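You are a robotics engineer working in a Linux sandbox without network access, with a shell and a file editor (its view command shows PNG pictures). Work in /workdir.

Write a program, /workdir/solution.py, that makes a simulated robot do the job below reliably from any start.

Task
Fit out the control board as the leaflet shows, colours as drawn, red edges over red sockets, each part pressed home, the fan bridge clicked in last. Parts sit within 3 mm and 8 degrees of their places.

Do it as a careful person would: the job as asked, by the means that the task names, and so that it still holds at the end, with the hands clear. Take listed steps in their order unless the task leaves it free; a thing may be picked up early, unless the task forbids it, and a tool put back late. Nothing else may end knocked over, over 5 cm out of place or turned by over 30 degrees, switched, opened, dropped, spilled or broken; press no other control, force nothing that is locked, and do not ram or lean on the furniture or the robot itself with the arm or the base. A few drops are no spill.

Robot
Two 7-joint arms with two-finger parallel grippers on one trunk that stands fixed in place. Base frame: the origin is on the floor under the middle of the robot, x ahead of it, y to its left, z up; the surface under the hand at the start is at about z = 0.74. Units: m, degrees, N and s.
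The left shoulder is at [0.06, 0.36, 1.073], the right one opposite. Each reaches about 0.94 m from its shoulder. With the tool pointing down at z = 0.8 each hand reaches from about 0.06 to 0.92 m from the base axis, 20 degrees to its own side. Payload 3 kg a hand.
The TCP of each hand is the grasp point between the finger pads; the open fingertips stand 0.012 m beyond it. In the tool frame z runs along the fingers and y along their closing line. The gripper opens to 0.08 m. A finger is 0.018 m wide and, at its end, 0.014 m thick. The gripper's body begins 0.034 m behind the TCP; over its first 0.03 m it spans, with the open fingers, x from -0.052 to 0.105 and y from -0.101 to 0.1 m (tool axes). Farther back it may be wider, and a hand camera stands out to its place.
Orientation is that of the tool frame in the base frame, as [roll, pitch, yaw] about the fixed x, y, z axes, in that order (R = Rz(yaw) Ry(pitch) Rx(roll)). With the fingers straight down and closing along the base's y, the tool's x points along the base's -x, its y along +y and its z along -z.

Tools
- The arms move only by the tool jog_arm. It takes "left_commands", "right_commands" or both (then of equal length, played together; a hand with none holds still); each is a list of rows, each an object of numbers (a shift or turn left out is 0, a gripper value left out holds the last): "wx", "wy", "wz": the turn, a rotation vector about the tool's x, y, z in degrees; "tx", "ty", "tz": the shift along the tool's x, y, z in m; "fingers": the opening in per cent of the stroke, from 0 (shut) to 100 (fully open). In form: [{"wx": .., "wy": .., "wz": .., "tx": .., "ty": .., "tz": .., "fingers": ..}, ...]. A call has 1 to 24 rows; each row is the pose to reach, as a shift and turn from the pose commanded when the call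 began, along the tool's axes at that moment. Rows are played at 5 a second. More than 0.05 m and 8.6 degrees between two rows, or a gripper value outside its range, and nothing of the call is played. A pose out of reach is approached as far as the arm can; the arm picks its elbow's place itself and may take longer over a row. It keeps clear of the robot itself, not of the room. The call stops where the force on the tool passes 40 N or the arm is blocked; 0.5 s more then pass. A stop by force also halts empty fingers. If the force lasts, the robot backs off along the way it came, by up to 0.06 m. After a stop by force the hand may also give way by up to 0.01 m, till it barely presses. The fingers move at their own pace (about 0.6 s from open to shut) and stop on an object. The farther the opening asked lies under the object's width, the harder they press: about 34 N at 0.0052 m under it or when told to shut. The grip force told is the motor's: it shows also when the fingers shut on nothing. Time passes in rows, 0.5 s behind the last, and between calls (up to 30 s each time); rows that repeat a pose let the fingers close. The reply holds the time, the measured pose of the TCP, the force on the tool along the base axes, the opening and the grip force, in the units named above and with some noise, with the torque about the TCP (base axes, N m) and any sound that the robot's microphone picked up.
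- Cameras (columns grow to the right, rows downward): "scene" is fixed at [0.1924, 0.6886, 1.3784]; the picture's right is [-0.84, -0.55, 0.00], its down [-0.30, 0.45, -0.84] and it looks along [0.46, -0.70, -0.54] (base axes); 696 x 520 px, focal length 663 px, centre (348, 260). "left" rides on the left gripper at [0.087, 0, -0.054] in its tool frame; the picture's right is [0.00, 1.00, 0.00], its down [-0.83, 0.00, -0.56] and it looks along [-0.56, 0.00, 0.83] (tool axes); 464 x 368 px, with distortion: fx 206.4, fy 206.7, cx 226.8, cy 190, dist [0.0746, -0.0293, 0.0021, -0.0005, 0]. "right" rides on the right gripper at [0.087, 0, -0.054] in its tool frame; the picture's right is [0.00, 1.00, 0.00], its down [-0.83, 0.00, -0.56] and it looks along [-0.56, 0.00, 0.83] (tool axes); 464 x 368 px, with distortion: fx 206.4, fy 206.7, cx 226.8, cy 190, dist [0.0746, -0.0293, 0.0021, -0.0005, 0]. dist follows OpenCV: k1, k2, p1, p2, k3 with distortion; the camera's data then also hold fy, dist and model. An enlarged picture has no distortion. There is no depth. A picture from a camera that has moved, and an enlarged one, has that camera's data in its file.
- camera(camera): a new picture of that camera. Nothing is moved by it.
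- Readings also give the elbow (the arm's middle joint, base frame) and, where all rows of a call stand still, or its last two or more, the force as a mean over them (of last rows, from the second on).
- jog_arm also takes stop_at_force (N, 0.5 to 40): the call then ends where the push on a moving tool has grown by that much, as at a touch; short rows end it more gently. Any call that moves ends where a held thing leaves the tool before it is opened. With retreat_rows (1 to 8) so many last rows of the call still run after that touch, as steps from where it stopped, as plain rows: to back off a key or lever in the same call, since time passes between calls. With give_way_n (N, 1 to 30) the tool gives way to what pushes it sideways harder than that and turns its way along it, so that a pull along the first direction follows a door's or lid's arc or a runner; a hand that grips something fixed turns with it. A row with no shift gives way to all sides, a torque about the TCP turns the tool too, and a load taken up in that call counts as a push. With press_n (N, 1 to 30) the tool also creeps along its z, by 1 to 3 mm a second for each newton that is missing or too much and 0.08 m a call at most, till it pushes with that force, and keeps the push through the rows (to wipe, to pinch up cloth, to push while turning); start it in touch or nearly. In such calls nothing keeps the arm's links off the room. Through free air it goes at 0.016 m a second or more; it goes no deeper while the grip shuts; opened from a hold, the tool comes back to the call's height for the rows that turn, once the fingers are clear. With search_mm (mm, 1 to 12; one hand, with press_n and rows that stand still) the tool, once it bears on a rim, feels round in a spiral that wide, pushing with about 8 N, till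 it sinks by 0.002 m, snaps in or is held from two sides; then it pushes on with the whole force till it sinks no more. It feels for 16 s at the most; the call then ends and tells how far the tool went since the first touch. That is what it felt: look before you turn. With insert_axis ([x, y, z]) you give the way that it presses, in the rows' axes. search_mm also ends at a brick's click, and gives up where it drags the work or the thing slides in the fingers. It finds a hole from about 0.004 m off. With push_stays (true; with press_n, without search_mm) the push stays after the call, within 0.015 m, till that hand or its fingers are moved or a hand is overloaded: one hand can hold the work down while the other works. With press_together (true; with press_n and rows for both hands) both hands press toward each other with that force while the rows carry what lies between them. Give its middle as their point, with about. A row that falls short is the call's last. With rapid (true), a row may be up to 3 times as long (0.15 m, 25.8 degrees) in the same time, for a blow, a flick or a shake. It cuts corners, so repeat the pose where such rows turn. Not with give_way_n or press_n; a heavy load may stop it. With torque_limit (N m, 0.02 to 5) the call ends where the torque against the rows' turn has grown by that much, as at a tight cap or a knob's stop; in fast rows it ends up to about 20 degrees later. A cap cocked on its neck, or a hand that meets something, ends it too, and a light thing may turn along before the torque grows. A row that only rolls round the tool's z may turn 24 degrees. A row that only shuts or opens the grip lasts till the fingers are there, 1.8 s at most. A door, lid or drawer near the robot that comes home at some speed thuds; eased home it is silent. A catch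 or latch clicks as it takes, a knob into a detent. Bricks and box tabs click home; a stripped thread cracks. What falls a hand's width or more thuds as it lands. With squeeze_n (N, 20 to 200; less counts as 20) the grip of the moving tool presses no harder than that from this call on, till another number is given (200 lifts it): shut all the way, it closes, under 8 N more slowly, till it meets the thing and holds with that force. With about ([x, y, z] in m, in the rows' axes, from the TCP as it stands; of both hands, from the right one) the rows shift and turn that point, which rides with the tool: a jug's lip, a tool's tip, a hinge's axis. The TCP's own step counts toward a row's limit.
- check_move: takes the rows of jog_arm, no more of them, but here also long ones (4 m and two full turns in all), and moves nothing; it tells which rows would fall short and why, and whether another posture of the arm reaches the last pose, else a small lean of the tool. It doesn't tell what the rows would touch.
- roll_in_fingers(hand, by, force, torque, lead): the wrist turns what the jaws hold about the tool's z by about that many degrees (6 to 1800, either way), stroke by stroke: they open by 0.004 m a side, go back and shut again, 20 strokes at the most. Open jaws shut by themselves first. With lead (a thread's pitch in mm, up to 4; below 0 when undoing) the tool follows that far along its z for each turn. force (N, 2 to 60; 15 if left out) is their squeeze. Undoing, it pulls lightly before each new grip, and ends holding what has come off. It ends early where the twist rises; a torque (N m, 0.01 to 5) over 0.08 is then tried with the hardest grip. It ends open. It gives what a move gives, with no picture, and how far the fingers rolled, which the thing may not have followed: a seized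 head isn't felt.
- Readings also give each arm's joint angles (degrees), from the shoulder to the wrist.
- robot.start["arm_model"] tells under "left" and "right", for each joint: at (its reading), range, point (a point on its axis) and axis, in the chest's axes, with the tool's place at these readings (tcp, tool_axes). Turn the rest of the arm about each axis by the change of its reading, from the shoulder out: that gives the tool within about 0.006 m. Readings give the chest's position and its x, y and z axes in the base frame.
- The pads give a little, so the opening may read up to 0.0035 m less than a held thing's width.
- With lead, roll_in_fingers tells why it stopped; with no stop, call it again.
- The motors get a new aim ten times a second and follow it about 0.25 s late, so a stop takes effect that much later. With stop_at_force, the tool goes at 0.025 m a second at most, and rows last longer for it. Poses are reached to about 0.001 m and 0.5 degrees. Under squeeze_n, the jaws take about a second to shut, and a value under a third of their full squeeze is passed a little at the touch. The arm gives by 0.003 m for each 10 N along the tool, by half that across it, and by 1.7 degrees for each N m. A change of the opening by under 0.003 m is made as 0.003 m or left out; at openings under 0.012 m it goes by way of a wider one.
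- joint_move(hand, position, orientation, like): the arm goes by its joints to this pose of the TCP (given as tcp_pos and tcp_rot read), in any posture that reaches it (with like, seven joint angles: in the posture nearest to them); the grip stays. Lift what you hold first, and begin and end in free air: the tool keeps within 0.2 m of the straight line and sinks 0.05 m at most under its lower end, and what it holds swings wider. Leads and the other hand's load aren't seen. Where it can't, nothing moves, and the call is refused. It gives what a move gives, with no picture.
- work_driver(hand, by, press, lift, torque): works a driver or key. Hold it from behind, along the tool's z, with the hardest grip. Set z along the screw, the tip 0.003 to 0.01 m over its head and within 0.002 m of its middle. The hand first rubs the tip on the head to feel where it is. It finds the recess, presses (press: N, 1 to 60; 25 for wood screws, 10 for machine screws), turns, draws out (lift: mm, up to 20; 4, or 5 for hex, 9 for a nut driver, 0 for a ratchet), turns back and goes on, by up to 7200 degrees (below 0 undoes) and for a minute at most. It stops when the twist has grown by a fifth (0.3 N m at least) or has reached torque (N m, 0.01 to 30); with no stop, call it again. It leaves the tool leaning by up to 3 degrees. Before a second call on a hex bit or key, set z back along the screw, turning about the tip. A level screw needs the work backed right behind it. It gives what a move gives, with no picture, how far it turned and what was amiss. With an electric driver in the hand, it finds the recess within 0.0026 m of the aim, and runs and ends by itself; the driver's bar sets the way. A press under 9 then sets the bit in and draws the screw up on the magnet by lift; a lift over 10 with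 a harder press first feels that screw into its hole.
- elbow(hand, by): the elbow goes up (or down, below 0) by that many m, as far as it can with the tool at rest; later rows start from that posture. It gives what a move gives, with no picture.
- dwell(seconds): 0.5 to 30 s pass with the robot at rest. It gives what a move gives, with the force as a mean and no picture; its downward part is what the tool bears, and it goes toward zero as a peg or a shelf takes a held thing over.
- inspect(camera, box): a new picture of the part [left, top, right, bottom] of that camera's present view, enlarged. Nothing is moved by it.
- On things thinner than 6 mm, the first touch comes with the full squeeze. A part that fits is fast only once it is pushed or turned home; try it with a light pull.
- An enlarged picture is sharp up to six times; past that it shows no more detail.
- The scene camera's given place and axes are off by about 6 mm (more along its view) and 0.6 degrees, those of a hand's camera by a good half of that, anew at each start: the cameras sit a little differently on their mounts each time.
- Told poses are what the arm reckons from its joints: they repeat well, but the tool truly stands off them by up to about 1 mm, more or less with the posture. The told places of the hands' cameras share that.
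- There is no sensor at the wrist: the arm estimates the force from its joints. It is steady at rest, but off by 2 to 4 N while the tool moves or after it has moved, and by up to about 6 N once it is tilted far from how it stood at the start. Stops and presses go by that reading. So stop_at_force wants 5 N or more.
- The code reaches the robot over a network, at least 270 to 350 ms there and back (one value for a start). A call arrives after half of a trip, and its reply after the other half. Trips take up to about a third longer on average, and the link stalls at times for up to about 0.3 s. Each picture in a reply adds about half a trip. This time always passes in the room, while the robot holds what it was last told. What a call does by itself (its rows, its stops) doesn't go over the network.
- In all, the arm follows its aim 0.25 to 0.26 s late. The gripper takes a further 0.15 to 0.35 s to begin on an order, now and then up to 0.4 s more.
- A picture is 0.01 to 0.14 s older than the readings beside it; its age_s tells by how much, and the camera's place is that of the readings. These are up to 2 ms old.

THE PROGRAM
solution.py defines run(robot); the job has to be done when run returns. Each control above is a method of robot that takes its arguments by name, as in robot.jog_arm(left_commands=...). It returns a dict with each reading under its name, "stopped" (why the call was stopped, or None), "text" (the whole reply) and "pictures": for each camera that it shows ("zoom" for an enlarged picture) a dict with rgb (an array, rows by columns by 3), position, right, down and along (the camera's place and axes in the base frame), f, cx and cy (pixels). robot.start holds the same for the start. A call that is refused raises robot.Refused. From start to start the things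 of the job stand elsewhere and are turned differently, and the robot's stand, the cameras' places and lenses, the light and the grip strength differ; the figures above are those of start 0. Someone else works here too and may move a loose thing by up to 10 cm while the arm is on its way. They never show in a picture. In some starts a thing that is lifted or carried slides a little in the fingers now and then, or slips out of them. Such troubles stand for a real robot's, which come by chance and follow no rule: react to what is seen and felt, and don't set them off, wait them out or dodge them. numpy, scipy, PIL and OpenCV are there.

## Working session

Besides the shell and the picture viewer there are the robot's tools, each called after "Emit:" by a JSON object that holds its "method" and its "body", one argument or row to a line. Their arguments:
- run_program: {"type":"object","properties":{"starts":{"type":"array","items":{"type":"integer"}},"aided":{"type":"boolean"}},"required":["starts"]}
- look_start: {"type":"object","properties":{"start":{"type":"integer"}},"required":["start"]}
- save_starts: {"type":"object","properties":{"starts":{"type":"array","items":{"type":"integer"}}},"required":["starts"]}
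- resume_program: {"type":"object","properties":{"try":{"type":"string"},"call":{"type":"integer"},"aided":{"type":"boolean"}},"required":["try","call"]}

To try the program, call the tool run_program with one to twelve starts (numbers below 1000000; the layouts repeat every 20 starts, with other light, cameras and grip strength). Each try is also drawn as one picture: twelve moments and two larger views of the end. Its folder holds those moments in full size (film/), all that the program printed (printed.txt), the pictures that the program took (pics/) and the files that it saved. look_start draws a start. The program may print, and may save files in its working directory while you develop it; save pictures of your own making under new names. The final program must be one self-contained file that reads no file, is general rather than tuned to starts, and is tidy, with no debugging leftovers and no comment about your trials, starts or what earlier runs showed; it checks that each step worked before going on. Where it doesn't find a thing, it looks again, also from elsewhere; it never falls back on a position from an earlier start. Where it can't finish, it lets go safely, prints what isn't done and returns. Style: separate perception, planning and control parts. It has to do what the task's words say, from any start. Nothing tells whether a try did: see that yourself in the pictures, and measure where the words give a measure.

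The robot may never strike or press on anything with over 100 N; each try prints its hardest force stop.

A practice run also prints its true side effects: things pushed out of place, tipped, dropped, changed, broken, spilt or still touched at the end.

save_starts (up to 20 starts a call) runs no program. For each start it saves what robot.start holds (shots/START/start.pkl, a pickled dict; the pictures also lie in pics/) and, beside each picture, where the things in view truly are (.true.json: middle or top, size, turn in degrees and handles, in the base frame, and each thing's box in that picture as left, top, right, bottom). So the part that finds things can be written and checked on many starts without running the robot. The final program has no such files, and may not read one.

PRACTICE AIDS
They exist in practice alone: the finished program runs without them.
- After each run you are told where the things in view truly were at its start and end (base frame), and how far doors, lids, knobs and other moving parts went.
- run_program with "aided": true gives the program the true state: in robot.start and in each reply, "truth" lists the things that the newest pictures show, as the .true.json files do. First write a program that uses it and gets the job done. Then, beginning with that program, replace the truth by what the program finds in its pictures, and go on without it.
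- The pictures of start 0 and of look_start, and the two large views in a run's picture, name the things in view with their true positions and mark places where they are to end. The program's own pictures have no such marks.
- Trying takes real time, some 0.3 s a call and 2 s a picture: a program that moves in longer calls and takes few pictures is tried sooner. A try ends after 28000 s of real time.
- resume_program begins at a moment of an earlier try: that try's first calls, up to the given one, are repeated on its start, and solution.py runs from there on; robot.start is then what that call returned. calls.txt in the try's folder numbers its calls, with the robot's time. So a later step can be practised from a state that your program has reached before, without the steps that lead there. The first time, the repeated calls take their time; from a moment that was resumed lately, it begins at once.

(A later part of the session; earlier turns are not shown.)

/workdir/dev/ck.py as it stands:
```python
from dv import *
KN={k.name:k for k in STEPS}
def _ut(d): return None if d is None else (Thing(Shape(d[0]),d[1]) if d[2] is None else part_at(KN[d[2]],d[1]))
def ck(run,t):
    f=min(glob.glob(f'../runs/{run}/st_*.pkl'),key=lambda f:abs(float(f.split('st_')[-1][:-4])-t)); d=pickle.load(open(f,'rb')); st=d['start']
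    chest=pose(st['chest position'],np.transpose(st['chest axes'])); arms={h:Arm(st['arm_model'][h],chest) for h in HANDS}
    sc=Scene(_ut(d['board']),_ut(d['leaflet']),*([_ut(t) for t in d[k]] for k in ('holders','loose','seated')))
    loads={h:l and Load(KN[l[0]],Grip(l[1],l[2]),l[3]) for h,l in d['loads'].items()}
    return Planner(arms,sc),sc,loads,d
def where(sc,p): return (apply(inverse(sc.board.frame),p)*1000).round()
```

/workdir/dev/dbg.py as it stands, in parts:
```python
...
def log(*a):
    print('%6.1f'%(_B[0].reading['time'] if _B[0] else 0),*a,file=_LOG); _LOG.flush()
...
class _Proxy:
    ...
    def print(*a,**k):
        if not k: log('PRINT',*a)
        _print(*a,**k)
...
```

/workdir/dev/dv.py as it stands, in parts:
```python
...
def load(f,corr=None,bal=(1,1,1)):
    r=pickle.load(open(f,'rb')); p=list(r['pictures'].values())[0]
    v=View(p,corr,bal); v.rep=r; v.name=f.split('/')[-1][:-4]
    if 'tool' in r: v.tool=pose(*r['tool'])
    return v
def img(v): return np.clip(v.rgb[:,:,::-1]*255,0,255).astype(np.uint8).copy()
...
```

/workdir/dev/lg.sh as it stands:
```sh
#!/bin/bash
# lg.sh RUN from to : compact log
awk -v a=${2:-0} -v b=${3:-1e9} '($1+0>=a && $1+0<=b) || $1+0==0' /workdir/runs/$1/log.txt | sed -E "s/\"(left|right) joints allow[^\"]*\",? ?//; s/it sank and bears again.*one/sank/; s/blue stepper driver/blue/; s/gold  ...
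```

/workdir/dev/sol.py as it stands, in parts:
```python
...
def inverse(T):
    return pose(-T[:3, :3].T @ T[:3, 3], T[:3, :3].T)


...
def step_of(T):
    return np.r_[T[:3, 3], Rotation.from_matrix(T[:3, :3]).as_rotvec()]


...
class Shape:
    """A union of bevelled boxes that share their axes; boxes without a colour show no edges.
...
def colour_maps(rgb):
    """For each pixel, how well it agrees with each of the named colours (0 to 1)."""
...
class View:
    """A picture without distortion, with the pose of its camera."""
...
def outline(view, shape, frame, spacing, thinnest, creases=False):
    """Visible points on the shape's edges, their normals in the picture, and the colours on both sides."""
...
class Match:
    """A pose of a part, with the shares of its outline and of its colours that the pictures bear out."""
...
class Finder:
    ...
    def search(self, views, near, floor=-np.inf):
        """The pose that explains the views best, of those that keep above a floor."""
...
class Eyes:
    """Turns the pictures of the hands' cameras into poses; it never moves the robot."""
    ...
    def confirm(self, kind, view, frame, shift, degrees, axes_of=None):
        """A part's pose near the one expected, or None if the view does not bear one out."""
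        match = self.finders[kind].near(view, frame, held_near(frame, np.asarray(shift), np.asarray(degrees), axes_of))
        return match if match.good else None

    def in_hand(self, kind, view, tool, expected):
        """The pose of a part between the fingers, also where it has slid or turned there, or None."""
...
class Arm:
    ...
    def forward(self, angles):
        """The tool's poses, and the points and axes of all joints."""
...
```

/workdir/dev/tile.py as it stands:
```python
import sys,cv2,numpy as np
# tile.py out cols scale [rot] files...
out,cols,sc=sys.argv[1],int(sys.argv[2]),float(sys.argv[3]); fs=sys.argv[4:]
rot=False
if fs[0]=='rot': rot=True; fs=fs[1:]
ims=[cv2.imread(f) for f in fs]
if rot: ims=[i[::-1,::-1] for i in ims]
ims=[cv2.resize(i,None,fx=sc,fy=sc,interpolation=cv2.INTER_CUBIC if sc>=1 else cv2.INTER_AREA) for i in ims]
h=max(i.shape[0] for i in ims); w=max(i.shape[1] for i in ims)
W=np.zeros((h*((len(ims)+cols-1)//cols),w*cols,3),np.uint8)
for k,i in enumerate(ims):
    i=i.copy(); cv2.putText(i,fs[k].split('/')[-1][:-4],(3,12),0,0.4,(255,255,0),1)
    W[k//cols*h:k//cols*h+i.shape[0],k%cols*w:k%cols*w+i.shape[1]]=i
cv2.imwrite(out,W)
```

View /workdir/v/a.png

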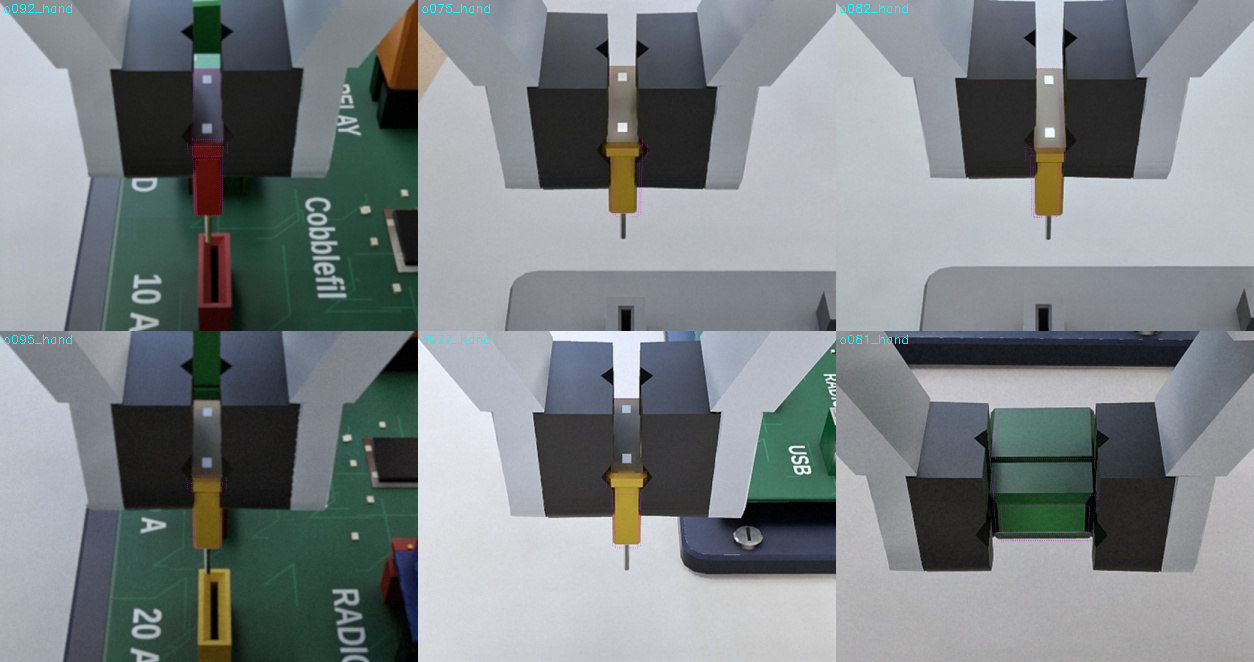

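```bash
cd /workdir/dev; cat t16.py | head -30; cat >> ck.py <<'E'
def unview(d):
    v=View.__new__(View); v.rgb=d['rgb'].astype(np.float32)/200; v.f,v.centre,v.told,v.camera=d['f'],d['centre'],d['told'],d['camera']
    v.open=d['open'].astype(np.float32); v.size=np.array(v.rgb.shape[1::-1]); v.colours=colour_maps(cv2.GaussianBlur(v.rgb,(0,0),0.8))
    v.expected=np.unpackbits(d['expected'])[:v.colours.size].reshape(v.colours.shape).astype(np.float32); v.hidden_by=[(Shape(b),T) for b,T in d['hidden']]; v._blurred={}
    return v
def dd(A,B):
    s=step_of(inverse(A)@B); return '%s %s'%((s[:3]*1000).round(1),np.degrees(s[3:]).round(1))
def ov(v,items,s=1.5):
    im=cv2.resize(img(v),None,fx=s,fy=s,interpolation=cv2.INTER_CUBIC)
    for sh,T,col in items:
        for p in outline(v,sh.fine,T,3/s,0,True)[1]:
            q=(p+0.5)*s-0.5; cv2.circle(im,(int(round(q[0])),int(round(q[1]))),1,col,-1)
    return cv2.resize(im[::-1,::-1],(696,552),interpolation=cv2.INTER_AREA)
E
cat > t19.py <<'E'
from ck import *
import re,sol
from multiprocessing import Pool
Match.good=property(lambda s:True)
E=Eyes(None,None)
def one(a):
    run,line=a; o=re.search(r'o\d\d\d',line).group(); what='hand' if ' hand ' in line else 'conf'
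    vs,name,frame,args,_=pickle.load(open(f'../runs/{run}/{o}_{what}.pkl','rb')); v=unview(vs[0]); k=KN[name]
    m=E.in_hand(k,v,args[0],frame) if what=='hand' else E.confirm(k,v,frame,*args)
    cv2.imwrite(f'/tmp/f_{run[1:3]}s{run[9:]}{o}.jpg',ov(v,[(k.shape,frame,(255,0,255)),(k.shape,m.seen[0],(255,255,0))]))
    return f'{run} {o} {what} {name[:10]} s{m.support:.2f} c{m.colour:.2f} {dd(frame,m.frame)}'
L=[(f.split('/')[2],l) for f in sorted(glob.glob('../runs/01[67]_*/log.txt')) for l in open(f) if 'FAIL' in l]
for r in Pool(2).map(one,L): print(r)
E
python3 t19.py
```

```text
from dv import *
K={k.name:k for k in STEPS}
e=Eyes(None,Scene()); ims=[];nm=[]
for f in sys.argv[1:]:
    V,name,frame,a,k=pickle.load(open(f,'rb')); V=unpv(V); kind=K[name]
    ms=[]; F=e.finders[kind]; old=F.refine
    def rf(*a,**k):
        m=old(*a,**k); ms.append(m); return m
    F.refine=rf; t=time.time(); r=e.confirm(kind,V[0],frame,*a,**k); F.refine=old
    m=r or max(ms,key=lambda m:m.score); s=step_of(inverse(frame)@m.frame)
    print(f[-28:],'OK  ' if r else 'FAIL','s%.2f c%.2f'%(m.support,m.colour),s[:3]*1000,np.degrees(s[3:]),'%.2fs'%(time.time()-t))
    ims.append(overlay(V[0],[(kind.shape,m.seen[0])],1.0)); nm.append(f[-21:-9])
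tile(ims[:20],4,'a',names=nm)
016_start7 o015 conf blue stepp s0.00 c0.14 [ 0.2 -1.   0.5] [-0.1 -0.   0.1]
016_start7 o033 conf blue stepp s0.40 c0.59 [-2.  -0.4 -1.2] [ 0.2 -1.4 -0.2]
016_start7 o077 hand yellow fus s0.57 c0.52 [ 0.4 -0.   0.4] [ 0.1 -0.9  0.1]
016_start7 o078 hand yellow fus s0.50 c0.52 [0.5 0.  0.2] [ 0.6 -0.5 -0.1]
016_start7 o079 hand yellow fus s0.62 c0.52 [ 0.4 -0.   0.1] [ 0.8  0.8 -0.3]
016_start8 o022 conf blue stepp s0.00 c0.10 [0.1 0.4 0.2] [-0.  0. -0.]
016_start8 o089 conf firmware s s0.18 c0.15 [ 0.1  0.5 -0.1] [-0.2  0.1 -0.1]
016_start8 o091 conf firmware s s0.19 c0.11 [-0.2  0.7  0.2] [-0.4 -0.1  0. ]
016_start8 o093 conf firmware s s0.24 c0.06 [-0.2 -0.2  0.1] [ 0.3 -0.   0.5]
017_start10 o030 conf blue stepp s0.20 c0.18 [ 0.   0.6 -1.7] [-0.4  0.5  0. ]
017_start10 o031 conf blue stepp s0.24 c0.15 [ 0.2 -0.3 -1.8] [-2.3 -0.3  0.1]
017_start10 o032 conf blue stepp s0.20 c0.06 [ 0.6  0.  -1.7] [ 0.7 -0.2  0.6]
017_start10 o033 conf blue stepp s0.31 c0.21 [ 0.6 -0.6  0.1] [0.  0.2 0.3]
017_start13 o051 conf relay s0.05 c0.01 [-0.2  0.4  0.7] [ 0.1 -0.5 -0.1]
017_start13 o075 hand yellow fus s0.64 c0.50 [0.6 0.5 0.2] [-0.3 -0.4 -0.4]
017_start14 o043 conf blue stepp s0.41 c0.77 [-2.2 -1.1  0. ] [-0.2  0.4  0.5]
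017_start14 o082 hand yellow fus s0.65 c0.43 [ 0.  -0.5  0.4] [ 0.  -0.6  0.4]
017_start15 o068 conf terminal p s0.00 c0.00 [0.  1.5 2.2] [-0. -0. -0.]
017_start15 o081 hand terminal p s0.77 c0.38 [0.5 0.3 0.1] [-0.1  0.  -0.4]
017_start16 o025 conf blue stepp s0.00 c0.15 [-0.1  0.9 -0.1] [-0.2 -0.   0.2]
017_start16 o070 conf terminal p s0.36 c0.70 [-0.2  1.5 -0.6] [ 0.8 -0.1 -0.6]
017_start16 o071 hand terminal p s0.56 c0.37 [-0.6 -0.4  0.4] [ 0.  -0.1 -0.1]
017_start18 o095 hand yellow fus s0.59 c0.50 [ 0.6 -0.   0.4] [-0.3  0.2  0.1]
017_start18 o108 conf firmware s s0.23 c0.06 [-0.2  0.2 -0.2] [-0.1 -0.   0.3]
017_start18 o110 conf firmware s s0.06 c0.11 [ 0.  -0.1 -0. ] [ 0.1  0.  -0. ]
017_start18 o127 conf fan bridge s0.26 c0.81 [ 1.4 -1.2  0.7] [ 1.1  1.3 -0.5]
017_start2 o031 conf blue stepp s0.00 c0.02 [-0.  -0.2 -0.1] [-0.1  0.  -0.1]
017_start3 o052 hand radio modu s0.04 c0.09 [-0.1 -0.1 -0.1] [ 0.  -0.8 -0. ]
017_start3 o092 hand red fuse s0.50 c0.51 [-0. -0. -0.] [-0.2  0.1  0.2]
017_start3 o093 hand red fuse s0.48 c0.51 [-0. -0. -0.] [-0.2  0.1  0.1]
017_start3 o094 hand red fuse s0.50 c0.50 [-0. -0.  0.] [-0.3  0.1  0.2]
```

```bash
cd /tmp; python3 /workdir/dev/tile.py /workdir/v/a.png 3 0.62 f_16s7o033.jpg f_17s14o043.jpg f_17s16o070.jpg f_17s18o127.jpg f_17s18o108.jpg f_17s3o052.jpg f_17s10o030.jpg f_17s16o071.jpg f_17s3o093.jpg
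```

```text
(no output)
```

View /workdir/v/a.png

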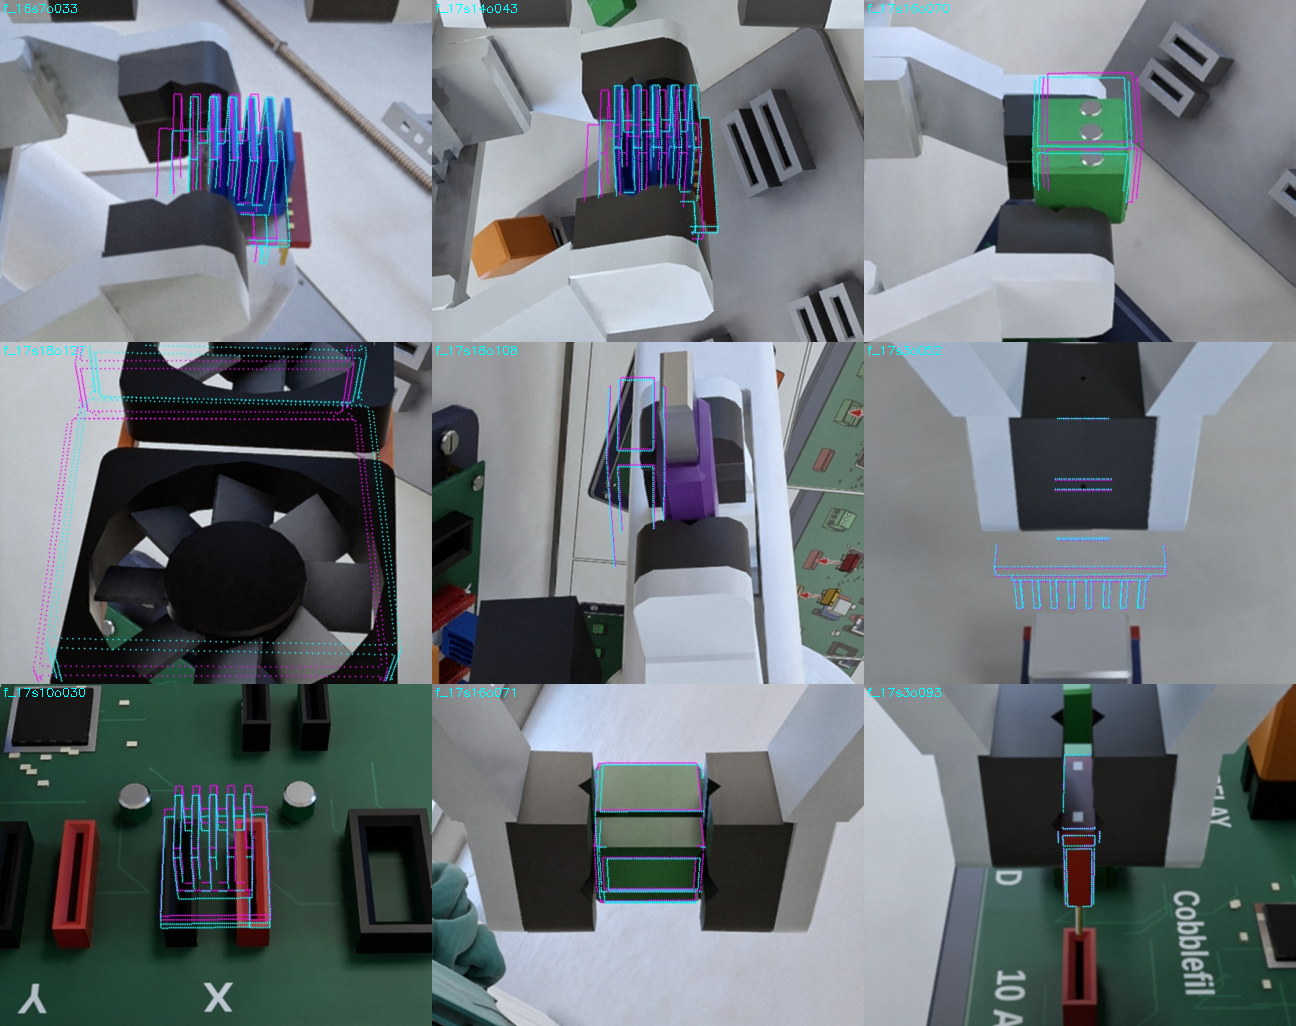

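```bash
cd /workdir; dev/lg.sh 017_start10 330 480 170 | cut -c1-150; ls runs/017_start10/ | grep -E "o02[6-9]" | tr '\n' ' '; grep -n "" runs/017_start10/calls.txt | awk '$2>365 && $2<385'
```

```text
 342.3   conf OK o026 s0.59 c0.78 [ 1.4 -3.  -0. ] [-0.1  1.8  0.5] T err [ 2.   1.6 -1.1] tilt 58/57
 348.2   closed right 0.0112 34.7 [1.0, 0.3, -0.1]
 356.4   hand OK o027 s0.61 c0.75 [-0.   0.6  1.2] [1.2 0.7 0.9] T err [ 1.9  0.8 -0.5] tilt 57/57
 356.4 SEAT right 0
 366.4   hand OK o028 s0.62 c0.83 [-0.1  0.1  0.2] [-0.5  0.2 -0.6] T err [ 1.3 -0.2 -0.3] tilt 1/1
 366.4   board o029_board [ 0.3 -0.3 -0.9] [0.1 0.1 0. ] s0.67
 379.1   press CLICK 25 ['search_mm'] [ 0.4 -0.5 -0.1] [ 0.6  0.4 -0.1] 0.0112
 382.8    play right {} ['heard: pop'] [-0.2, -0.9, -1.6]
 382.8   conf FAIL o030 s0.17 c0.15 [0. 0. 0.] [0. 0. 0.] T err [37.1 57.1  3.3] tilt 106/0
 392.4   conf FAIL o031 s0.10 c0.13 [0. 0. 0.] [0. 0. 0.] T err [37.1 57.1  3.3] tilt 106/0
 395.9   conf FAIL o032 s0.07 c0.03 [0. 0. 0.] [0. 0. 0.] T err [37.1 57.1  3.3] tilt 106/0
 401.7   conf FAIL o033 s0.20 c0.20 [0. 0. 0.] [0. 0. 0.] T err [37.1 57.1  3.3] tilt 106/0
 401.7 PRINT the blue clicked, but does not show in its place; trying again
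 401.7 SURVEY 1
 439.4   identify o034_id firmware stick [ 290. -135.   26.] T err [1.3 0.1 0.4] tilt 0/0
 461.0   identify o035_id blue [ 9.  4. 27.] T err [ 1.2  0.  -0.4] tilt 106/107
 461.0 surveyed; missing [] holders 2 leaflet [ -2. 143.   0.]
 461.0 PICK blue left w23.0 lean1 own105 m0.15 at [5.3 0.  3.8] close [ 0. -1.  0.]
 477.1   conf OK o036 s0.94 c0.87 [-0.9  0.3  0.4] [-0.3 -0.8  0.1] T err [ 0.5  1.3 -0.7] tilt 106/107
o026_conf.jpg o026_conf.pkl o027_hand.jpg o027_hand.pkl o028_hand.jpg o028_hand.pkl o029_board.jpg 193:193 366.4 s jog_arm
194:194 366.8 s inspect
195:195 369.7 s camera
196:196 371.2 s jog_arm
197:197 379.1 s jog_arm
198:198 380.8 s jog_arm
199:199 382.8 s jog_arm
200:200 383.2 s inspect
```

```bash
cd /workdir; cat > solution.py <<'E'
import cv2,numpy as np
def run(robot):
    def show(r,n):
        print(n,r['right_width'],r['right_grip_force'],r['right_contact_force'],r['right_tcp_pos'],[l for l in r['text'].split('\n') if 'heard' in l or 'stopped' in l])
        p=robot.inspect(camera='right',box=[150,110,310,240])['pictures']['zoom']; cv2.imwrite(n+'.png',np.asarray(p['rgb'])[::-1,::-1,::-1])
    show(robot.start,'a0')
    for k in range(3): show(robot.jog_arm(right_commands=[{'tz':-0.003}]),'a%d'%(k+1))
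E
```

```text
(no output)
```

Emit:
{"method": "resume_program", "body": {
  "try": "017_start10",
  "call": 198,
  "aided": true
}}

```text
start 10: the program ran to its end; ended at 387 s after 7 calls; force stops 0; side effects: none; picture: runs/018_start10/film.png
truly, at the start (base frame, m): stepper driver middle [0.705, 0.16, 0.749], turned 5.0 degrees; terminal plug middle [0.548, 0.234, 0.747], turned -22.0 degrees; relay middle [0.551, 0.174, 0.752], turned 148.0 degrees; stepper driver middle [0.401, 0.014, 0.749], turned -106.0 degrees; terminal plug middle [0.454, 0.006, 0.747], turned 105.0 degrees; stepper driver middle [0.458, 0.198, 0.749], turned -144.0 degrees; blade fuse middle [0.42, -0.289, 0.756], turned -73.0 degrees; stepper driver middle [0.451, -0.196, 0.749], turned -148.0 degrees; firmware stick middle [0.45, -0.389, 0.766], turned -73.0 degrees; radio module middle [0.436, -0.138, 0.75], turned 13.0 degrees; blade fuse middle [0.489, -0.323, 0.756], turned -73.0 degrees; fan bridge middle [0.675, -0.465, 0.763], turned 123.0 degrees; parts holder middle [0.552, 0.115, 0.746], turned -90.0 degrees; parts holder middle [0.462, -0.331, 0.748], turned -73.0 degrees; leaflet middle [0.823, -0.1, 0.873], turned -90.0 degrees
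truly, at the end (base frame, m): stepper driver middle [0.705, 0.16, 0.749], turned 5.0 degrees; terminal plug middle [0.548, 0.234, 0.747], turned -22.0 degrees; relay middle [0.551, 0.174, 0.752], turned 148.0 degrees; stepper driver middle [0.401, 0.014, 0.749], turned -106.0 degrees; terminal plug middle [0.454, 0.006, 0.747], turned 105.0 degrees; stepper driver middle [0.625, -0.052, 0.772], turned -90.0 degrees; blade fuse middle [0.42, -0.289, 0.756], turned -73.0 degrees; stepper driver middle [0.451, -0.196, 0.749], turned -148.0 degrees; parts holder middle [0.552, 0.115, 0.746], turned -90.0 degrees; leaflet middle [0.823, -0.1, 0.873], turned -90.0 degrees; parts holder middle [0.462, -0.331, 0.748], turned -73.0 degrees; folded teal t-shirt middle [0.593, 0.588, 0.769], turned -89.0 degrees; folded teal t-shirt middle [0.6, 0.591, 0.749], turned -91.0 degrees
a0 0.0177 33.4 [-0.1, 0.5, 2.0] [0.6248, -0.0519, 0.7809] []
a1 0.0182 0.1 [0.5, -0.6, 0.8] [0.6248, -0.0528, 0.7846] []
a2 0.0182 0.0 [0.2, -0.5, 0.6] [0.6251, -0.0528, 0.7874] []
a3 0.0182 0.2 [-0.9, -0.1, 0.7] [0.6257, -0.0524, 0.7909] []
```

```bash
cd /workdir; python3 dev/tile.py v/a.png 3 0.6 runs/018_start10/a0.png runs/018_start10/a1.png runs/018_start10/a3.png; ls runs/017_start10/film | head -20; ls runs/017_start10/pics | sed -n 1,5p
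```

```text
00_0s.png
01_46s.png
02_95s.png
03_200s.png
04_318s.png
05_494s.png
06_686s.png
07_846s.png
08_1043s.png
09_1428s.png
10_1760s.png
11_2064s.png
000_left.json
000_left.png
000_right.json
000_right.png
000_scene.json
```

View /workdir/v/a.png

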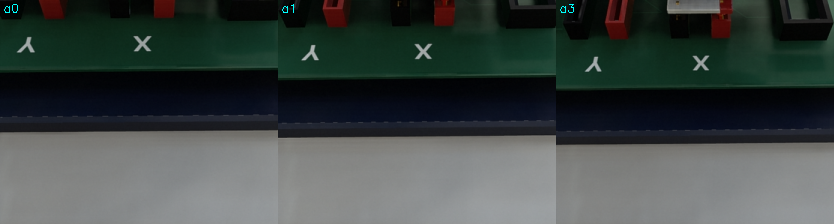

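```bash
cd /workdir; grep -H "pop\|crack" runs/01[67]_*/log.txt | cut -c1-120; grep -H "NOCLICK\|CLICK 30 \[\]" runs/017_*/log.txt | sed 's/runs\/017_start//; s/\/log.txt:/ /' | cut -c1-120; grep -H "SLIP" runs/017_*/log.txt | sed 's/runs\/017_start//; s/\/log.txt:/ /'
```

```text
runs/017_start10/log.txt: 382.8    play right {} ['heard: pop'] [-0.2, -0.9, -1.6]
15 1155.7   press NOCLICK 25 ['search_mm'] [-1.3  0.1 -1.1] [-0.3  0.4  0. ] 0.0411
15 1158.1   press NOCLICK 30 [] [-0.6 -0.2 -2.3] [ 0.1  0.5 -0.1] 0.0411
15 1185.7   press NOCLICK 30 ['search_mm'] [ 1.   0.5 -2.3] [1.2 0.6 0.3] 0.0411
15 1188.1   press NOCLICK 30 [] [ 1.3  0.6 -2.4] [0.9 0.5 0.3] 0.0411
15 1208.4   press NOCLICK 30 ['search_mm'] [-0.6  0.4 -2.3] [ 0.2  1.3 -0. ] 0.0411
15 1210.8   press NOCLICK 30 [] [-0.4  0.1 -2.9] [0.2 1.1 0.1] 0.0411
15 1273.6   press NOCLICK 25 ['search_mm'] [ 0.1 -0.2  0. ] [ 0.6 -0.   0.3] 0.0407
15 1276.0   press CLICK 30 [] [ 0.2 -0.5 -2.6] [0.6 0.1 0.2] 0.0407
16  866.8   press NOCLICK 25 ['search_mm'] [ 1.1 -4.   3.6] [2.1 0.2 0.1] 0.0145
16  886.5   press NOCLICK 30 ['search_mm'] [1.2 1.6 3.9] [-0.8  0.2 -0.4] 0.0145
16 1084.0   press NOCLICK 25 ['search_mm'] [-0.2  4.6 -7.7] [ 0.5 -0.1  1.6] 0.0165
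16 1111.6   press NOCLICK 30 ['search_mm'] [-1.2  4.3 -7.3] [ 1.1  0.1 -1.2] 0.0165
16 1140.1   press NOCLICK 30 ['search_mm'] [-4.2  3.7 -8. ] [0.5 0.4 0.7] 0.0165
17  338.1   press NOCLICK 25 ['search_mm'] [-1.6  0.4 -1.1] [ 1.1 -1.  -0.1] 0.0121
17  340.5   press CLICK 30 [] [-3.2  1.1 -3.9] [ 1.3 -0.8 -0.3] 0.0121
17  515.1   press NOCLICK 25 ['search_mm'] [-1.9  1.1 -1.2] [ 0.6  1.2 -0.1] 0.0121
17  517.5   press CLICK 30 [] [-3.3  1.3 -2.4] [ 0.8  1.3 -0. ] 0.0121
18  960.8   press NOCLICK 25 ['search_mm'] [-1.5 -0.4  2.6] [ 1.5 -1.3  0.1] 0.0144
19  284.7   press NOCLICK 25 ['search_mm'] [ 0.4 -1.1  4.2] [0.3 0.  0.8] 0.0112
19  472.6   press NOCLICK 25 ['search_mm'] [ 0.4 -2.2  0.1] [ 0.4  0.2 -0.5] 0.0112
19  475.0   press NOCLICK 30 [] [ 0.4 -2.2  0.1] [ 0.5  0.3 -0.5] 0.0112
6  332.2   press NOCLICK 25 ['search_mm'] [-1.4  0.5  3.7] [ 0.6 -0.8  0.6] 0.0122
6  348.6   press NOCLICK 30 ['search_mm'] [-1.6  0.4  3.7] [-0.2 -1.2  0.5] 0.0122
6  940.5   press NOCLICK 25 ['search_mm'] [ 0.4 -0.  -0.1] [ 0.1 -0.1 -0.1] 0.0409
6  943.0   press CLICK 30 [] [ 0.5  0.  -1.2] [-0.  -0.2 -0. ] 0.0409
10  850.2   SLIP at [-62.  -2.  79.]
10 1977.4   SLIP at [366.  91.  87.]
13  514.3   SLIP at [-180.    4.  118.]
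15  575.9   SLIP at [248.  45.  71.]
18  681.6   SLIP at [-222. -102.   54.]
18 1354.7   SLIP at [247.  29.  87.]
3  270.3   SLIP at [-65.  36. 112.]
3  706.2   SLIP at [408. -50.  64.]
3  918.2   SLIP at [-197.    1.  113.]
```

```bash
cd /workdir; for a in "3 270 400" "3 700 770" "3 880 990" "10 1000 1120" "10 1900 2064" "13 500 600" "15 540 640"  "18 640 760" "18 1290 1500"; do set -- $a; echo "== $1"; dev/lg.sh 017_start$1 $2 $3 | grep -E "SLIP|identify|PICK|PASS|PUT|surveyed|heard" | cut -c1-120 | sed -n '/SLIP/,$p' | head -5; done; head -12 runs/017_start17/carry.txt
```

```text
== 3
 270.3   SLIP at [-65.  36. 112.]
 322.9   identify o018_id blue [61. 41. 33.] T err [-1.5  0.9  0.1] tilt 80/80
 322.9 surveyed; missing [] holders 2 leaflet [-87. 156.   0.]
 322.9 PICK blue right w23.0 lean2 own105 m0.16 at [5.3 0.  3.8] close [ 0. -1.  0.]
 342.5 PASS right top w12.8 tip6.4 close[1. 0. 0.] m1.00 z0.86
== 3
 706.2   SLIP at [408. -50.  64.]
 749.4   identify o053_id radio module [412. -51.  10.] T err [-0.7  1.7 -0.2] tilt 0/0
 749.4 surveyed; missing [] holders 2 leaflet [-85. 155.   0.]
 749.4 PICK radio module right w18.1 lean0 own0 m1.07 at [ 2.   0.  18.1] close [ 0. -1.  0.]
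== 3
 918.2   SLIP at [-197.    1.  113.]
 955.6   identify o070_id terminal plug [-286. -141.    8.] T err [-1.2 -0.1 -0.2] tilt 90/90
 955.6 surveyed; missing [] holders 2 leaflet [-88. 156.   0.]
 955.6 PICK terminal plug left w14.3 lean0 own90 m0.01 at [-8.  -3.4 -3. ] close [0. 1. 0.]
 973.7 PASS left top w14.3 tip8.8 close[ 0. -1.  0.] m0.60 z0.85
== 10
== 10
1977.4   SLIP at [366.  91.  87.]
2021.5   identify o147_id fan bridge [367.  93.  23.] T err [1.2 0.4 0.2] tilt 0/0
2021.5 surveyed; missing [] holders 2 leaflet [  2. 142.   0.]
2021.5 PICK fan bridge right w41.9 lean0 own0 m1.26 at [-0.   0.  40.9] close [ 0. -1.  0.]
== 13
 514.3   SLIP at [-180.    4.  118.]
 551.0   identify o050_id relay [-306. -194.   11.] T err [1.4 0.4 0.1] tilt 90/90
 551.0 surveyed; missing [] holders 2 leaflet [ -8. 173.   0.]
 551.0 PICK relay left w16.0 lean15 own105 m0.87 at [-7.1  0.   1.8] close [0. 1. 0.]
== 15
 575.9   SLIP at [248.  45.  71.]
 608.4   identify o051_id firmware stick [ 324. -136.   26.] T err [-0.2  1.2  0.5] tilt 0/0
 615.3   identify o052_id radio module [259.  48.  10.] T err [ 0.2  0.5 -0.2] tilt 0/0
 615.3 surveyed; missing [] holders 2 leaflet [-28. 173.   0.]
 615.3 PICK radio module right w18.1 lean0 own0 m1.08 at [ 2.   0.  18.1] close [ 0. -1.  0.]
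== 18
 681.6   SLIP at [-222. -102.   54.]
 714.5   identify o056_id firmware stick [ 284. -134.   26.] T err [-0.5 -2.3 -0.3] tilt 0/0
 725.3   identify o057_id None None None
 741.3   identify o058_id gold [-205.  -89.   12.] T err [ 0.8 -2.2 -0.2] tilt 180/179
 741.3 surveyed; missing [] holders 2 leaflet [-65. 148.   0.]
== 18
1354.7   SLIP at [247.  29.  87.]
1394.1   identify o123_id None None None
1413.9 surveyed; missing ['fan bridge'] holders 2 leaflet [-67. 150.   0.]
1456.8   identify o124_id fan bridge [314.  53.  17.] T err [-0.6 -3.2  0.4] tilt 70/70
1456.8 surveyed; missing [] holders 2 leaflet [-65. 146.   0.]
 211.9 left [-306. -100.   54.] 27 mm 0 deg 2.0 s
 213.3 left [-243.  -99.   52.] 63 mm 9 deg 1.4 s
 214.7 left [-179. -100.   51.] 64 mm 11 deg 1.4 s
 216.3 left [-179.    4.   51.] 104 mm 0 deg 1.6 s
 217.9 left [-179. -100.   51.] 104 mm 0 deg 1.6 s
 220.7 left [-180. -100.  114.] 64 mm 109 deg 2.8 s
 222.3 left [-181.    4.  115.] 104 mm 1 deg 1.6 s
 247.3 right [-126.   19.  118.] 41 mm 66 deg 4.4 s
 249.5 right [-88.  30. 117.] 40 mm 66 deg 2.2 s
 251.7 right [-49.  40. 115.] 40 mm 67 deg 2.2 s
 288.8 left [  18. -100.   70.] 97 mm 0 deg 2.2 s
 290.3 left [-84. -97.  70.] 102 mm 1 deg 1.5 s
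```

```bash
cd /workdir; dev/lg.sh 017_start13 495 530 170 | cut -c1-170; grep -E "^ *5(0|1)" runs/017_start13/carry.txt; awk '$2>508 && $2<520' runs/017_start13/calls.txt; dev/lg.sh 017_start3 905 925 170 | cut -c1-170;  grep -E "^ *9(0|1)" runs/017_start3/carry.txt; awk '$2>914 && $2<922' runs/017_start3/calls.txt
```

```text
 495.3   conf OK o048 s0.91 c0.95 [-1.4 -0.1  1.2] [-0.2  0.   0.3] T err [ 1.8 -1.6 -0.1] tilt 90/90
 500.1   closed right 0.0213 29.0 [1.2, -0.9, 1.6]
 502.7   hand OK o049 s0.78 c0.93 [-0.8  0.4 -0.8] [ 0.  -0.1  0.1] T err [ 2.1 -1.   0.3] tilt 90/90
 502.7 PASS right top w22.1 tip16.8 close[1. 0. 0.] m0.86 z0.86
 514.3    swing right False 1 [ 16.  51.  14.  81.  49.  61. -81.] stopped (right hand): the held thing left the tool; the commanded pose is now the measured one
 514.3   SLIP at [-180.    4.  118.]
 514.3 PRINT the relay slipped out of the fingers; trying again
 514.3 SURVEY 1
 505.2 right [ -8. -97.  70.] 72 mm 0 deg 2.5 s
 507.1 right [-94. -81.  70.] 87 mm 40 deg 1.9 s
 509.0 right [-180.    5.   70.] 122 mm 40 deg 1.9 s
 510.1 right [-180.    5.   51.] 19 mm 0 deg 1.1 s
 511.9 right [-181.    5.   85.] 34 mm 29 deg 1.8 s
 514.3 right [-180.    4.  118.] 34 mm 34 deg 2.4 s
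280 509.0 s joint_move
281 510.1 s joint_move
282 511.9 s joint_move
283 514.3 s joint_move
284 516.8 s joint_move
285 519.2 s joint_move
 906.9   closed left 0.0143 40.1 [-2.2, 1.0, -2.1]
 916.0   hand OK o069 s0.92 c0.88 [-0.2 -0.  -0.2] [0.3 0.1 0. ] T err [-1.3 -0.1  0.7] tilt 71/71
 916.0 SEAT left 6
 916.0    swing ['heard: thud']
 918.2    swing left False 62 [ 6. 41.  8. 94. 37. 73.  2.] stopped (left hand): the held thing left the tool; the commanded pose is now the measured one
 918.2   SLIP at [-197.    1.  113.]
 918.2 PRINT the terminal plug slipped out of the fingers; trying again
 918.2 SURVEY 3
 918.2 left [-197.    1.  113.] 5 mm 7 deg 2.2 s
465 916.0 s joint_move
466 916.4 s inspect
467 918.2 s joint_move
468 920.5 s joint_move
```

```bash
cd /workdir; cat > solution.py <<'E'
import cv2,numpy as np
def run(robot):
    def show(r,n):
        T=r['truth']['things'] if isinstance(r['truth'],dict) else r['truth']
        print(n,r.get('time'),[(t['name'],t['centre'],t.get('tilt')) for t in T if t['name'] in ('terminal plug','relay')],[l for l in r['text'].split('\n') if 'heard' in l or 'stopped' in l])
    for k in range(3):
        r=robot.camera(camera='scene'); show(r,k); cv2.imwrite('s%d.png'%k,np.asarray(r['pictures']['scene']['rgb'])[:,:,::-1])
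E
```

```text
(no output)
```

Emit:
{"method": "resume_program", "body": {
  "try": "017_start13",
  "call": 283,
  "aided": true
}}

```text
start 13: the program ran to its end; ended at 516 s after 3 calls; force stops 0; side effects: none; picture: runs/019_start13/film.png
truly, at the start (base frame, m): stepper driver middle [0.702, 0.071, 0.749], turned -157.0 degrees; terminal plug middle [0.489, 0.085, 0.747], turned -108.0 degrees; relay middle [0.471, -0.093, 0.748], turned 56.0 degrees; stepper driver middle [0.516, -0.04, 0.749], turned 32.0 degrees; terminal plug middle [0.779, 0.141, 0.747], turned -133.0 degrees; stepper driver middle [0.735, 0.148, 0.749], turned 0.0 degrees; blade fuse middle [0.472, -0.3, 0.756], turned -80.0 degrees; stepper driver middle [0.434, -0.035, 0.749], turned 30.0 degrees; firmware stick middle [0.491, -0.403, 0.766], turned -80.0 degrees; radio module middle [0.584, -0.49, 0.75], turned 45.0 degrees; blade fuse middle [0.537, -0.341, 0.756], turned -80.0 degrees; fan bridge middle [0.778, -0.446, 0.763], turned 169.0 degrees; parts holder middle [0.615, 0.135, 0.746], turned -90.0 degrees; parts holder middle [0.509, -0.346, 0.748], turned -80.0 degrees
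truly, at the end (base frame, m): stepper driver middle [0.675, -0.116, 0.771], turned -90.0 degrees; terminal plug middle [0.489, 0.085, 0.747], turned -108.0 degrees; relay middle [0.442, 0.205, 0.751], turned 159.0 degrees; stepper driver middle [0.675, -0.084, 0.771], turned -89.0 degrees; terminal plug middle [0.779, 0.141, 0.747], turned -133.0 degrees; stepper driver middle [0.675, -0.052, 0.771], turned -89.0 degrees; blade fuse middle [0.472, -0.3, 0.756], turned -80.0 degrees; stepper driver middle [0.675, -0.148, 0.771], turned -90.0 degrees; firmware stick middle [0.491, -0.403, 0.766], turned -80.0 degrees; blade fuse middle [0.537, -0.341, 0.756], turned -80.0 degrees; fan bridge middle [0.778, -0.446, 0.763], turned 169.0 degrees; parts holder middle [0.615, 0.135, 0.746], turned -90.0 degrees; leaflet middle [0.9, -0.12, 0.873], turned -106.0 degrees; folded teal t-shirt middle [0.644, 0.588, 0.769], turned -89.0 degrees; folded teal t-shirt middle [0.651, 0.591, 0.749], turned -91.0 degrees
0 None [('terminal plug', [0.489, 0.085, 0.747], 90), ('relay', [0.441, 0.205, 0.751], 91), ('terminal plug', [0.779, 0.141, 0.747], 90)] []
1 None [('terminal plug', [0.489, 0.085, 0.747], 90), ('relay', [0.442, 0.205, 0.751], 90), ('terminal plug', [0.779, 0.141, 0.747], 90)] []
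2 None [('terminal plug', [0.489, 0.085, 0.747], 90), ('relay', [0.442, 0.205, 0.751], 90), ('terminal plug', [0.779, 0.141, 0.747], 90)] []
```

```bash
cd /workdir/dev; cat > t20.py <<'E'
from ck import *
import re
for f in sorted(glob.glob('../runs/017_*/log.txt')):
    run=f.split('/')[2]; L=open(f).read().split('\n')
    for i,l in enumerate(L):
        if 'SLIP' in l:
            t=float(l[:6]); pl,sc,loads,d=ck(run,t); hand=[x for x in L[i-3:i] if 'left the tool' in x]
            pics=sorted(glob.glob(f'../runs/{run}/pics/*.json'))
            print(run,l.strip(),[h[6:75] for h in hand])
pl,sc,loads,d=ck('017_start13',503); T=pl.arms['right'].forward(np.radians([16,51,14,81,49,61,-81]))[0][0]; print(T)
pl,sc,loads,d=ck('017_start3',916); print(loads); 
E
python3 t20.py | cut -c1-200 | head -20; cd ..; dev/lg.sh 017_start10 835 1560 170 | grep -v "SURVEY\|PRINT" | cut -c1-130 | head -24
```

```text
017_start10 850.2   SLIP at [-62.  -2.  79.] ["    play right {} ['stopped in row 3 (right hand): the held thing lef"]
017_start10 1977.4   SLIP at [366.  91.  87.] ["    play right {} ['stopped in row 3 (right hand): the held thing lef"]
017_start13 514.3   SLIP at [-180.    4.  118.] ['    swing right False 1 [ 16.  51.  14.  81.  49.  61. -81.] stopped ']
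017_start15 575.9   SLIP at [248.  45.  71.] ['    swing right False 31 [  8.  33.   2. 112.  -1.  35.  41.] stopped']
017_start18 681.6   SLIP at [-222. -102.   54.] ['    swing left False 36 [ 22.  32.   4. 120. -37.  33. -62.] stopped ']
017_start18 1354.7   SLIP at [247.  29.  87.] ['    swing right False 7 [  4.  33.   1. 109.  -1.  38.   8.] stopped ']
017_start3 270.3   SLIP at [-65.  36. 112.] ['    swing right False 24 [  23.   44.    9.   86.   -7.   52. -145.] ']
017_start3 706.2   SLIP at [408. -50.  64.] ['    swing right False 10 [  4.  16. -14. 140.  11.  24.  96.] stopped']
017_start3 918.2   SLIP at [-197.    1.  113.] ['    swing left False 62 [ 6. 41.  8. 94. 37. 73.  2.] stopped (left h']
[[-0.36 -0.87 -0.34  0.64]
 [-0.7   0.01  0.71  0.07]
 [-0.61  0.5  -0.61  0.86]
 [ 0.    0.    0.    1.  ]]
{'left': Load(kind=Kind(name='terminal plug', shape=<sol.Shape object at 0x7f1203d3f250>, colour=2, holds=[array([ 0.  , -0.  ,  0.01,  0.01,  0.01,  0.01,  0.  ,  2.  ]), array([ 0.  ,  0.  , -0.  , 
       [ 1.  ,  0.  , -0.  , -0.  ],
       [-0.  ,  0.  , -1.  ,  0.02],
       [ 0.  ,  0.  ,  0.  ,  1.  ]]), width=np.float64(0.0156), merit=0.0), reading=0.0143, tries=0), 'right': None}
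 836.3   closed right 0.0208 35.6 [1.8, -2.4, 0.2]
 843.3   hand OK o072 s0.92 c0.95 [ 0.2  0.4 -0.2] [-0.5 -0.1  0.1] T err [ 1.3 -1.   0.5] tilt 37/37
 843.3 SEAT right 5
 850.2    play right {} ['stopped in row 3 (right hand): the held thing left the tool'] [-1.5, -0.1, -0.3]
 850.2    jog short right [ 0.1  0.2 -0.1] [ 0.1 -0.   0.1]
 850.2   SLIP at [-62.  -2.  79.]
 901.1   identify o073_id None None None
 917.7   identify o074_id relay [-69. -24.  29.] T err [-5.9  0.4 -3.5] tilt 119/61
 917.7 surveyed; missing [] holders 2 leaflet [  2. 142.   0.]
 917.7 PICK relay right w22.1 lean31 own30 m0.76 at [ 0.  -7.2 20.5] close [-1.  0.  0.]
 931.9   conf OK o075 s0.69 c0.84 [0.7 0.1 0.9] [-0.3 -0.   0.2] T err [-5.  -0.2 -3.2] tilt 119/61
 937.7   closed right 0.0213 35.0 [2.1, 2.3, 1.6]
 940.5   hand OK o076 s0.84 c0.90 [-12.1   3.   11. ] [-112.2   31.8 -114.2] T err [-2.   4.3 -3.9] tilt 118/87
 940.5 PUT right
 953.5    play right {'stop_at_force': 6} ["stopped in row 6 (right hand): the force on the tool changed by as much as was asked; 
 953.5    jog short right [-0.3  0.2 -3.7] [0.  0.2 0.1]
 970.4   identify o077_id None None None
1006.8   identify o078_id None None None
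1052.4   identify o079_id None None None
1080.9   identify o080_id None None None
1101.2   identify o081_id None None None
1114.8   identify o082_id None None None
1125.6   identify o083_id None None None
1125.6 surveyed; missing ['relay'] holders 2 leaflet [ -3. 142.   0.]
```

```bash
cd /workdir/runs/017_start10; python3 ../../dev/tile.py ../../v/a.png 2 0.45 o074_id.jpg o077_id.jpg o078_id.jpg o079_id.jpg o076_hand.jpg ../017_start18/o123_id.jpg; grep -E "identify" log.txt | awk '$1>1100 && $1<1800' | grep -v None | cut -c1-120
```

```text
1644.0   identify o109_id relay [189. -15.  16.] T err [ 0.9 -0.2  0. ] tilt 180/180
```

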